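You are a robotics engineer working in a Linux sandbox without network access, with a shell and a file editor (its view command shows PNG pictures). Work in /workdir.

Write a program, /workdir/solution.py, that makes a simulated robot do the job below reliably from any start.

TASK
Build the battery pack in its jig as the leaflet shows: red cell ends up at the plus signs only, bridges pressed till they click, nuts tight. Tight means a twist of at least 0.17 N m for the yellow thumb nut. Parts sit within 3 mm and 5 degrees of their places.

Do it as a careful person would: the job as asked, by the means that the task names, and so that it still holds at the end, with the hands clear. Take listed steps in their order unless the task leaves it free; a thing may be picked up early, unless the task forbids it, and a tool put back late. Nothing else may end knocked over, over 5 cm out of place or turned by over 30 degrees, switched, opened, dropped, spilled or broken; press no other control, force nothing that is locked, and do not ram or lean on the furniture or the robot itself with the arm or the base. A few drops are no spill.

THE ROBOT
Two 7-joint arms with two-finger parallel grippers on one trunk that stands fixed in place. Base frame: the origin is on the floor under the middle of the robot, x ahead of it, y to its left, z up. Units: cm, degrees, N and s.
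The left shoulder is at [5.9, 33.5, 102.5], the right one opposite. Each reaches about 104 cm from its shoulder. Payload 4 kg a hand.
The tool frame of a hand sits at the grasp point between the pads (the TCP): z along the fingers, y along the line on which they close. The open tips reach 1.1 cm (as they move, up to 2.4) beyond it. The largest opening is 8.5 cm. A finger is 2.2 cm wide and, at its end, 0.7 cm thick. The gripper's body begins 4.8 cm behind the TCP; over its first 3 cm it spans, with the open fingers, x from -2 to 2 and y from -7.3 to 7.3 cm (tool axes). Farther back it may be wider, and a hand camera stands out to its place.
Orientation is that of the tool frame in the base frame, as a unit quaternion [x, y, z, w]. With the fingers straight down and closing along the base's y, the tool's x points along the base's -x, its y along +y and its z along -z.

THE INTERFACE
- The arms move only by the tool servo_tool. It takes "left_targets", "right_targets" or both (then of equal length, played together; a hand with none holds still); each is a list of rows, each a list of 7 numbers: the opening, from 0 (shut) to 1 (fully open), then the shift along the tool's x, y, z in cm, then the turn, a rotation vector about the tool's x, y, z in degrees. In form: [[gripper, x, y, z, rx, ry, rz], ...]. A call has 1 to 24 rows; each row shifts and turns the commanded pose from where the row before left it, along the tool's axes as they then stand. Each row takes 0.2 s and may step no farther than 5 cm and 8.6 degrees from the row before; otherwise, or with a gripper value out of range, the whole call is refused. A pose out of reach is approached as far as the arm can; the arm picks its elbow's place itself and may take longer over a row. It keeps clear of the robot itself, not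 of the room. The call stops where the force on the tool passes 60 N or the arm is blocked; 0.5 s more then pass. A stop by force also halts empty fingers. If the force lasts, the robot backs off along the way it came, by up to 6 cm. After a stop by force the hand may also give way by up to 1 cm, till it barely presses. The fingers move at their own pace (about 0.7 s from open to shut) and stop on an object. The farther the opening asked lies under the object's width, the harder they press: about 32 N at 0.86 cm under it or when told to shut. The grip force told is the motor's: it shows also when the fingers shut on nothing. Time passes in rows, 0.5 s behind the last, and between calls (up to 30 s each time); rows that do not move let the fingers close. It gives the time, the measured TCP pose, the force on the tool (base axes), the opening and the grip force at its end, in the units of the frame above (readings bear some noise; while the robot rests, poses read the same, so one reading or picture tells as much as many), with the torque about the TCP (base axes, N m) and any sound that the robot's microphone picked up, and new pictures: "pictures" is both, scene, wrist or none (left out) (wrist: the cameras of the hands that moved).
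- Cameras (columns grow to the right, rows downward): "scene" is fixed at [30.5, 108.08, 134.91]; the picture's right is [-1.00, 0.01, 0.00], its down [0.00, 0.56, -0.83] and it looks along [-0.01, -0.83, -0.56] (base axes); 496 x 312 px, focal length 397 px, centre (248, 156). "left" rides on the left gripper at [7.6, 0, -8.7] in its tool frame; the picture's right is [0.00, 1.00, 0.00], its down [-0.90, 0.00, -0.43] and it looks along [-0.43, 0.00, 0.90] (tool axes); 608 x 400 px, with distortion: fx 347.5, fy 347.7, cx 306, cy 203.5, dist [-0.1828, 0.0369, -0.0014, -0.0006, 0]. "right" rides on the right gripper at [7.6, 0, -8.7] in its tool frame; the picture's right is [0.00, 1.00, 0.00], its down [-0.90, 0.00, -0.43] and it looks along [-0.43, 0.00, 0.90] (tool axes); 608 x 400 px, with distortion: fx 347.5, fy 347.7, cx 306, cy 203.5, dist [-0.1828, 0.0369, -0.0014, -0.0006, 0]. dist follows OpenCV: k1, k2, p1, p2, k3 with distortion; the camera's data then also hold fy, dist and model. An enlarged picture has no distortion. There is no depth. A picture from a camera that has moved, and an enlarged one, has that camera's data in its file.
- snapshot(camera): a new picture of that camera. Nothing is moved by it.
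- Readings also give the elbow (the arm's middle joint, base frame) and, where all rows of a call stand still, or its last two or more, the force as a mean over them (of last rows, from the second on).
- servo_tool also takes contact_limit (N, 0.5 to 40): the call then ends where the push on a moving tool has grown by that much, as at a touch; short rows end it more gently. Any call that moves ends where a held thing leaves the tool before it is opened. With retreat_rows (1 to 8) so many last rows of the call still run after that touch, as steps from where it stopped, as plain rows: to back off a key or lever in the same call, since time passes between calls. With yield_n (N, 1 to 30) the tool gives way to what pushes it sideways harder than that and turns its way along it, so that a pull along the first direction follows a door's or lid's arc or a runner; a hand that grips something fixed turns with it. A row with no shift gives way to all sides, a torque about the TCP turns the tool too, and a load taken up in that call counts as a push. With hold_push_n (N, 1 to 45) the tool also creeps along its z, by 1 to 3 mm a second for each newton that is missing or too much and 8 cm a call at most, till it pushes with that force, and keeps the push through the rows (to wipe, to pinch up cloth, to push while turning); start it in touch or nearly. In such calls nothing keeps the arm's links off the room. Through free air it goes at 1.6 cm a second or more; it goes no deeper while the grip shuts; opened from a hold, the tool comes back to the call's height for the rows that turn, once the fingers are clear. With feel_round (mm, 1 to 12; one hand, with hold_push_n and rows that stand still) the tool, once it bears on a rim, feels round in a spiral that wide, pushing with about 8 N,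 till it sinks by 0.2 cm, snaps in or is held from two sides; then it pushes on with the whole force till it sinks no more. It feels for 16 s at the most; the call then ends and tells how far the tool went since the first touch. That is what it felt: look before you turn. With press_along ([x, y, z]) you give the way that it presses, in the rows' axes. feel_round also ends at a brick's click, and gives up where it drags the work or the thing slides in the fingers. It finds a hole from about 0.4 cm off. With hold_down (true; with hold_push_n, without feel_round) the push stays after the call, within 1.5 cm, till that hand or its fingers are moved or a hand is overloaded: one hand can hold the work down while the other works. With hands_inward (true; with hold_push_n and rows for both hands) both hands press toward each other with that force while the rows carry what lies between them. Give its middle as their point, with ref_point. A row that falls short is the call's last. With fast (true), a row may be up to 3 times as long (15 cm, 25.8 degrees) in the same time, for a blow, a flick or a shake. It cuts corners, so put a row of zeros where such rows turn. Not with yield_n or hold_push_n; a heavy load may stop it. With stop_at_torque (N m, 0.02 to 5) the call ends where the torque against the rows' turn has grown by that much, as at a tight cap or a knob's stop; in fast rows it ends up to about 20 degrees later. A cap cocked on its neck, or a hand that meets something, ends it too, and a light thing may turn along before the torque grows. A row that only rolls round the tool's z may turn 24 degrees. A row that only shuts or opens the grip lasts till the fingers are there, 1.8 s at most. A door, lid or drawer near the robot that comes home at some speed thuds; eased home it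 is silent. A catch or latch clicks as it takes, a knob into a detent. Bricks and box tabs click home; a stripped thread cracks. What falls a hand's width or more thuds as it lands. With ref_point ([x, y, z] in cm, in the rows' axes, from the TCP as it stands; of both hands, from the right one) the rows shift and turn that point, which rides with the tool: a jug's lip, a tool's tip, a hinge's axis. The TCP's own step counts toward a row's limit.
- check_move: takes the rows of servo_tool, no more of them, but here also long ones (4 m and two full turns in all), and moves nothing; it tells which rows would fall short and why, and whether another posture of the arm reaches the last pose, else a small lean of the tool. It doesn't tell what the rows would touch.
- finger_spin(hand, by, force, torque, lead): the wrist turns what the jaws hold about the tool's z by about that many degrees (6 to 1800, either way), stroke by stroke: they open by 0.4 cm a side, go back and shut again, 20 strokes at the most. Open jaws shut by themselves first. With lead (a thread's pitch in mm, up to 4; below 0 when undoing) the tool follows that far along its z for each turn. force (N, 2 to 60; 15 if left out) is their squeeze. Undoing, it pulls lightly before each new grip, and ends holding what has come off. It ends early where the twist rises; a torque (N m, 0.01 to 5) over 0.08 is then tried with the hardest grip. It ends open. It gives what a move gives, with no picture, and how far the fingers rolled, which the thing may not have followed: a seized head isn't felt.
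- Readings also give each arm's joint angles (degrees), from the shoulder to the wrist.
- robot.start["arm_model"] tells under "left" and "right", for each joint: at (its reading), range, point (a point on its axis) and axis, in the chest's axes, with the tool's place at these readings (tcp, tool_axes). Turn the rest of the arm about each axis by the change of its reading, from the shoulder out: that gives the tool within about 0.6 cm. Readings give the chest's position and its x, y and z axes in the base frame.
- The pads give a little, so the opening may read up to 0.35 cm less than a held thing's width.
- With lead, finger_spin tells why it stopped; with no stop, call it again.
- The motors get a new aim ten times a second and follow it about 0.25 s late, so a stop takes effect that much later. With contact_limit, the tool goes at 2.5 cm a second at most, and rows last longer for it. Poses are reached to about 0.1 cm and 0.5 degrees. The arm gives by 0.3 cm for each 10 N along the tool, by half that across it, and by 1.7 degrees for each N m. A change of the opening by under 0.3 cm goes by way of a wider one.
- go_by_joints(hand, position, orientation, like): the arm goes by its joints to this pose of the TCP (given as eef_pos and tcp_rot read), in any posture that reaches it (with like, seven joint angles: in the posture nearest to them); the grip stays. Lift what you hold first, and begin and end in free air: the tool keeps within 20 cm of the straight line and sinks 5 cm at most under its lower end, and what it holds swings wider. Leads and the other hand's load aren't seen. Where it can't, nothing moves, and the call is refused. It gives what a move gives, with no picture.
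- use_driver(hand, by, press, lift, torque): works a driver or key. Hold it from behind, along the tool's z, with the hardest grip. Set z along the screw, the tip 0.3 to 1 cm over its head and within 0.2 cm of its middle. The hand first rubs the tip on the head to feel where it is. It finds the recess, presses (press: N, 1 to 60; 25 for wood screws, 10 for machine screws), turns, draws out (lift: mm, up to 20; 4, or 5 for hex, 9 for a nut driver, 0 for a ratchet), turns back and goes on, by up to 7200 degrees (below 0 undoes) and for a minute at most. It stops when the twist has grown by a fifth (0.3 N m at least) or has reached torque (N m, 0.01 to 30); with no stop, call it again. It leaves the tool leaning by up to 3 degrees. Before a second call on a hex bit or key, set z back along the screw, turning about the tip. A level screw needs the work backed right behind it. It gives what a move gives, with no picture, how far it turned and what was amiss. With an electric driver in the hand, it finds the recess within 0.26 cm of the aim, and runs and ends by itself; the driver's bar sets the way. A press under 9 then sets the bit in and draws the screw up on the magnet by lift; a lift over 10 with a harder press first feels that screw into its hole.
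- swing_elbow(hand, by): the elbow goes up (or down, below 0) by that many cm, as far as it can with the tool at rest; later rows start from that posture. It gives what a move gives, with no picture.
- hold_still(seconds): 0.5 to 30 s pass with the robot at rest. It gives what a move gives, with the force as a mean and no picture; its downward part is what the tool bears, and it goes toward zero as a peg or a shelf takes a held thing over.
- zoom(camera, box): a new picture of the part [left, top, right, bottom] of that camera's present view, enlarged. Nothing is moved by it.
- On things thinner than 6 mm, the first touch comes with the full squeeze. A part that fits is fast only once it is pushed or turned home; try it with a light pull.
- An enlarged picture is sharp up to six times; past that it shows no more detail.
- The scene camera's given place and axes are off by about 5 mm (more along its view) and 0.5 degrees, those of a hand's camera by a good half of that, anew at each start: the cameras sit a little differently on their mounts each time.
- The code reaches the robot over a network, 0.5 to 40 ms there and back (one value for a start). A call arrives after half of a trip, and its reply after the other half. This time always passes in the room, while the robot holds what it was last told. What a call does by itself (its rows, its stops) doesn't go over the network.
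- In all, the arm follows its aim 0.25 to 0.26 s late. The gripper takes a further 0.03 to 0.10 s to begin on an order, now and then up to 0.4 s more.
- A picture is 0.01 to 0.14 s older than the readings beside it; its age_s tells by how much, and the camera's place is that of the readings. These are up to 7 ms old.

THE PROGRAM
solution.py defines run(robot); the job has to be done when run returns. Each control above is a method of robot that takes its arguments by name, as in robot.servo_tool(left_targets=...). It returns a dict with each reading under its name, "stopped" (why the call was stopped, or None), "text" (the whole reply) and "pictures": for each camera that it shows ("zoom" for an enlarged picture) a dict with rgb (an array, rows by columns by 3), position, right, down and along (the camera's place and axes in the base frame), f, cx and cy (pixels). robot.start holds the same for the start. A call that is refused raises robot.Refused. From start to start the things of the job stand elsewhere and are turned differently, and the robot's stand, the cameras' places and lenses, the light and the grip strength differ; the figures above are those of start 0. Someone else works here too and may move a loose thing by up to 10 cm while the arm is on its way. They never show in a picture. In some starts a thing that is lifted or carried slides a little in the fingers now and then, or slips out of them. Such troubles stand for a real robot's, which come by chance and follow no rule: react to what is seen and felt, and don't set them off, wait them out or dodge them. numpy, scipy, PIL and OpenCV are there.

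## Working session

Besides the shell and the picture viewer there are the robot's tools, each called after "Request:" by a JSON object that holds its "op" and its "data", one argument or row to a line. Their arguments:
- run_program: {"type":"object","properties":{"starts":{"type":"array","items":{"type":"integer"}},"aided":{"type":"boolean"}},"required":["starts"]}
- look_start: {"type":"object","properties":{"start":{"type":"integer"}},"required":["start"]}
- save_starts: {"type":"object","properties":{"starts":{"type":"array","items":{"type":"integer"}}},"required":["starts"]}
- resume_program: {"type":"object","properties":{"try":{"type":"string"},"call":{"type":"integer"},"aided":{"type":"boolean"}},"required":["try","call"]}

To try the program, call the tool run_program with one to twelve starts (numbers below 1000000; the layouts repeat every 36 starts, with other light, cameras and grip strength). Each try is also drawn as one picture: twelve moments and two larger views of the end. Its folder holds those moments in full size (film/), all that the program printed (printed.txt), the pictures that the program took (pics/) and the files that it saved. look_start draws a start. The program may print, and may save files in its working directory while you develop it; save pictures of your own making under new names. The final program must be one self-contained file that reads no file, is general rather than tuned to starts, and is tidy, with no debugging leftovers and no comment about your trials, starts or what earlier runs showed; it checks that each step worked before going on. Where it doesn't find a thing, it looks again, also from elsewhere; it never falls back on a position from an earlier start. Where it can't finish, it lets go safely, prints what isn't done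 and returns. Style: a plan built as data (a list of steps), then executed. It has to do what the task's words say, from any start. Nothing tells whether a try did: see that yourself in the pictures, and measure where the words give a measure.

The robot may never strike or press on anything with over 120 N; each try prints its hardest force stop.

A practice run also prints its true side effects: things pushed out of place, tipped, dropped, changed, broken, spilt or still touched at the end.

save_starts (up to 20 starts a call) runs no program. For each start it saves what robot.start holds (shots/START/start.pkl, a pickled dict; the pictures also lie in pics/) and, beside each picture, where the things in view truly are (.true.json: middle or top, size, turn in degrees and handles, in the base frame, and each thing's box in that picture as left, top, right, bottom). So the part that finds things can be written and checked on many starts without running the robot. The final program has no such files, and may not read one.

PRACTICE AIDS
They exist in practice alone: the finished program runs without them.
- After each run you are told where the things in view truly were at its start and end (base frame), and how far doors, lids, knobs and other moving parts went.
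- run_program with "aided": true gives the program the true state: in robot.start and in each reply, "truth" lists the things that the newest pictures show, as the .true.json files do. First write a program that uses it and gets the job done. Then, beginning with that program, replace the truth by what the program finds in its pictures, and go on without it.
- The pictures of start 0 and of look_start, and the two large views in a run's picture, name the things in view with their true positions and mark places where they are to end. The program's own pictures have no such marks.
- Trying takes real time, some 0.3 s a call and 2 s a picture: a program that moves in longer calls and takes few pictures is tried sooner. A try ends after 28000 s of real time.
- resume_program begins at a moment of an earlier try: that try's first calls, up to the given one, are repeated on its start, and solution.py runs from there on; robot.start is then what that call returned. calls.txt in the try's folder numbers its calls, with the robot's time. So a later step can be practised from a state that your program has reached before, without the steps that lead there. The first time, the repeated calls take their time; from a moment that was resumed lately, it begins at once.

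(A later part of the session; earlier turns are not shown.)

View /tmp/chk336.png

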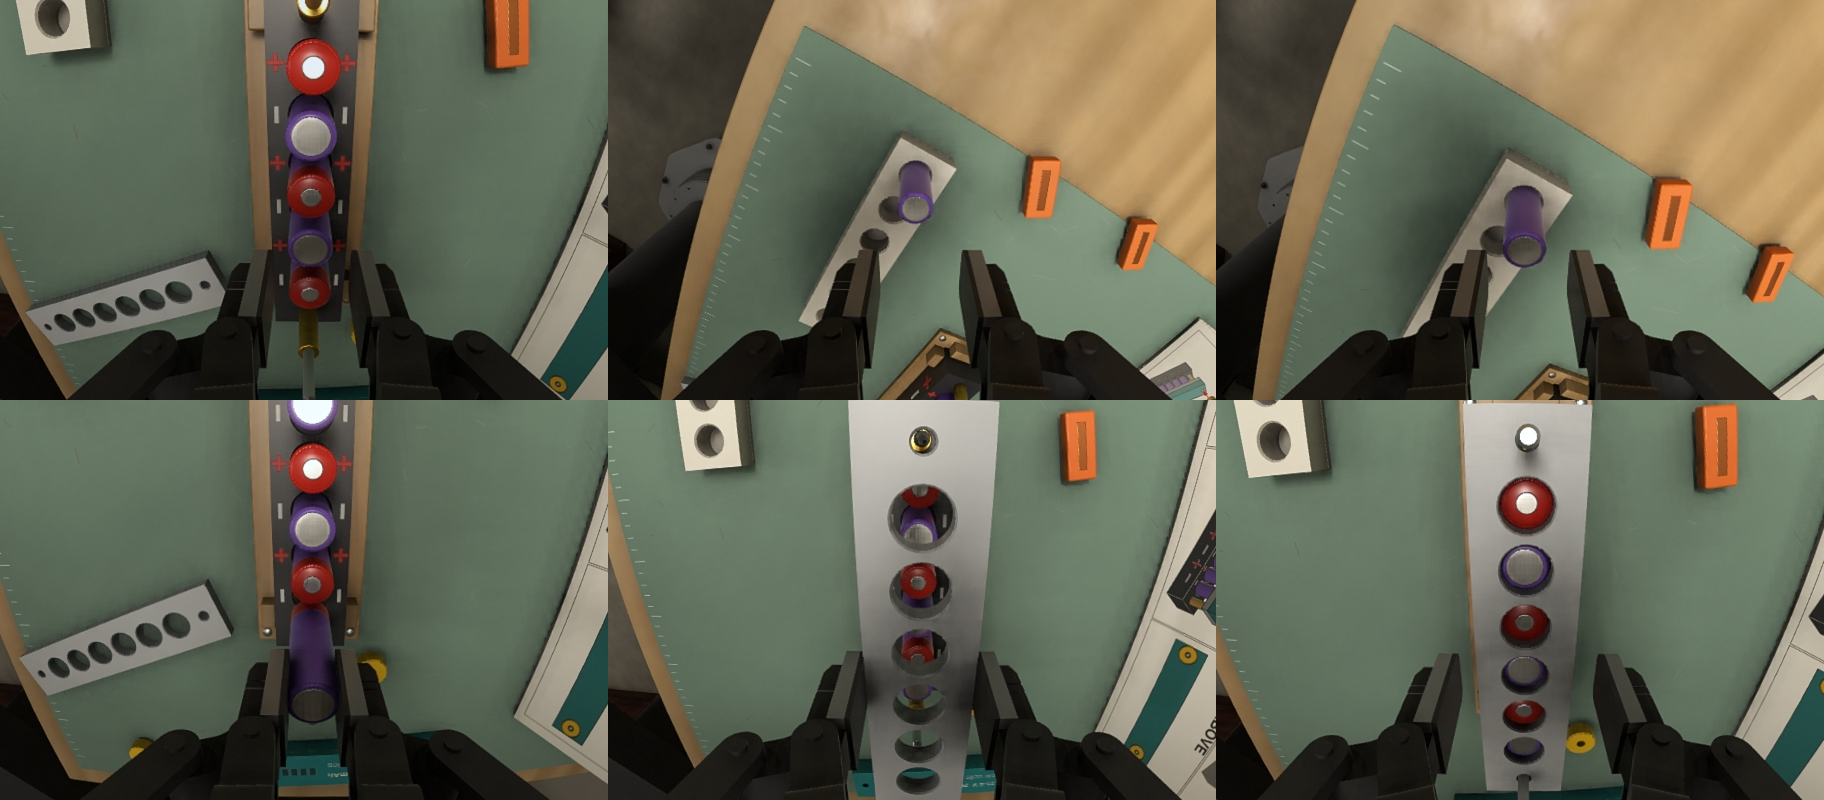

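```bash
cd /workdir; grep -n -i "tight\|torque" solution.py | head -40; ls runs/068_start336; for d in runs/068_start*; do echo "$d: $(tr '\n' '|' < $d/printed.txt | cut -c1-220)"; done
```

```text
515:            self.aim = self.tool if "stop_at_torque" in options else pose(self.tool[:3, 3], nearest[:3, :3])
1316:        self.tight = False
1332:               room.round_forearm(arm, T) / 1.5) < (0.3 if self.tight else 1.0) - 2 * slack:
1345:            gap = width + (BARELY_OPEN_BY if self.tight else OPEN_BY) + 3 * abs(math.sin(math.radians(skew)))
1347:            sunk = max(room.level + (0.08 if self.tight else 0.22) - tips, 0)
1498:        """The best next way to get one of these parts toward a seat, or None. Tight ways and shoves come last."""
1500:        for self.tight in (False, True):
1880:            twist = arm.read("torque") + np.cross((arm.tool - bridge)[:3, 3] / 100, arm.read("ft_force"))
2028:        if stopped and "torque grew" not in stopped:
2042:        """Set a nut on its post and run it down with a light grip; once it resists, tighten it with the full one."""
2062:                twist = PROVING_TWIST - np.clip(arm.read("torque")[2], -0.12, 0.06)
2063:                degrees, tight = self.turn(arm, nut, min(span - FINAL_TURN, 60), 2.5, stop_at_torque=twist)
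2064:                if tight and made[0] < THREAD_TURNS - 1.5:
2066:                if tight:
2072:                degrees, resists = self.turn(arm, nut, span, ROLL_DEG, stop_at_torque=SEATING_TWIST)
2075:        raise Trouble("the nut turns without getting tight")
2105:    *(Step(f"thumb nut {n} on and tight", Fitter.screw_down, NUT, x, NUT_HOME, POST_TIP)
calls.txt
film
film.png
pics
printed.txt
solution.py
runs/068_start326: The pack is built.|
runs/068_start327: Trouble: the cell slipped out of the fingers.|The pack is built.|
runs/068_start328: Trouble: the bridge slipped out of the fingers.|The pack is built.|
runs/068_start329: The pack is built.|
runs/068_start330: The pack is built.|
runs/068_start331: The pack is built.|
runs/068_start332: The pack is built.|
runs/068_start333: The pack is built.|
runs/068_start334: Trouble: the cell slipped out of the fingers.|The pack is built.|
runs/068_start335: The pack is built.|
runs/068_start336: The pack is built.|
runs/068_start337: The pack is built.|
```

```bash
cd /workdir; grep -n "PROVING_TWIST\s*=\|PROVING_TWIST,\|FINAL_TURN\s*=\|SEATING_TWIST" solution.py | head; sed -n 2018,2078p solution.py
```

```text
1993:SEATING_TWIST, PROVING_TWIST, FINAL_TURN = 0.1, 0.24, 12.0
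2072:                degrees, resists = self.turn(arm, nut, span, ROLL_DEG, stop_at_torque=SEATING_TWIST)

    def turn(self, arm, nut, degrees, row, **options):
        """Turn the hand clockwise round the nut. Gives the degrees turned, and whether the twist stopped it."""
        start, count = arm.aim, math.ceil(abs(degrees) / row)
        angles = degrees * np.arange(1, count + 1) / count
        if start[2, 2] < -0.998:
            poses = [start @ flat(0, 0, 0, angle) for angle in angles]
        else:
            poses = [turned(start, -UP * angle, nut.place) for angle in angles]
        stopped = arm.follow(poses, **options)["stopped"]
        if stopped and "torque grew" not in stopped:
            raise Trouble(f"the hand was stopped while it turned the nut: {stopped}")
        return min(zip(angles, poses), key=lambda step: turn_between(step[1], arm.tool))[0], bool(stopped)

    def pinch(self, arm, nut, at, gap):
        """Open, go back round the nut to the start of the stroke, and take hold again."""
        arm.grip(NUT.size[0] + OPEN_BY)
        self.turn(arm, nut, (heading(arm.aim[:3, 1]) - heading(at[:3, 1]) - 30) % 360 - 330, ROLL_DEG)
        arm.slide(at)
        arm.grip(gap)
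        if abs(arm.gap - NUT.size[0]) > 0.25:
            raise Trouble("the nut is not between the fingers")

    def screw_down(self, step):
        """Set a nut on its post and run it down with a light grip; once it resists, tighten it with the full one."""
        seat = step.seat(self.bench.base).pose
        nut = next((part for part in self.bench.fitted
                    if part.shape is NUT and gap_xy(part.place, seat[:3, 3]) < 1), None)
        if nut in self.turns and not self.seated(step):
            self.bench.fitted.remove(nut)
            raise Dropped(NUT, nut.place, "has come off its post")
        if nut is None:
            self.fit(replace(step, foot=NUT_HOME + THREAD_TURNS * THREAD_PITCH))
            nut = self.bench.fitted[-1]
        nut.pose = seat
        made, resists = self.turns.setdefault(nut, [0.0]), False
        arm, stroke = self.stroke_round(nut)
        start, span = stroke[0], STROKE_STEP * (len(stroke) - 1)
        self.travel(arm, arm.within_reach(shifted(start, UP * 4)), NUT.size[0] + OPEN_BY)
        if arm.slide(start, 0.5, contact_limit=4)["stopped"]:
            raise Trouble("the fingers can't get round the nut")
        for _ in range(math.ceil(2 * THREAD_TURNS * 360 / span) + 4):
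            self.pinch(arm, nut, start, 0 if resists else LIGHT_GRIP)
            if resists:
                twist = PROVING_TWIST - np.clip(arm.read("torque")[2], -0.12, 0.06)
                degrees, tight = self.turn(arm, nut, min(span - FINAL_TURN, 60), 2.5, stop_at_torque=twist)
                if tight and made[0] < THREAD_TURNS - 1.5:
                    raise Trouble("the nut binds before it is down")
                if tight:
                    self.turn(arm, nut, FINAL_TURN, 2.0)
                    return self.let_go(arm, NUT)
                resists = False
            else:
                arm.slide(shifted(arm.aim, -UP * THREAD_PITCH))
                degrees, resists = self.turn(arm, nut, span, ROLL_DEG, stop_at_torque=SEATING_TWIST)
                resists |= made[0] + degrees / 360 > THREAD_TURNS + 0.3
            made[0] += degrees / 360
        raise Trouble("the nut turns without getting tight")


# ---------------------------------------------------------------- the plan, as the leaflet gives it
```

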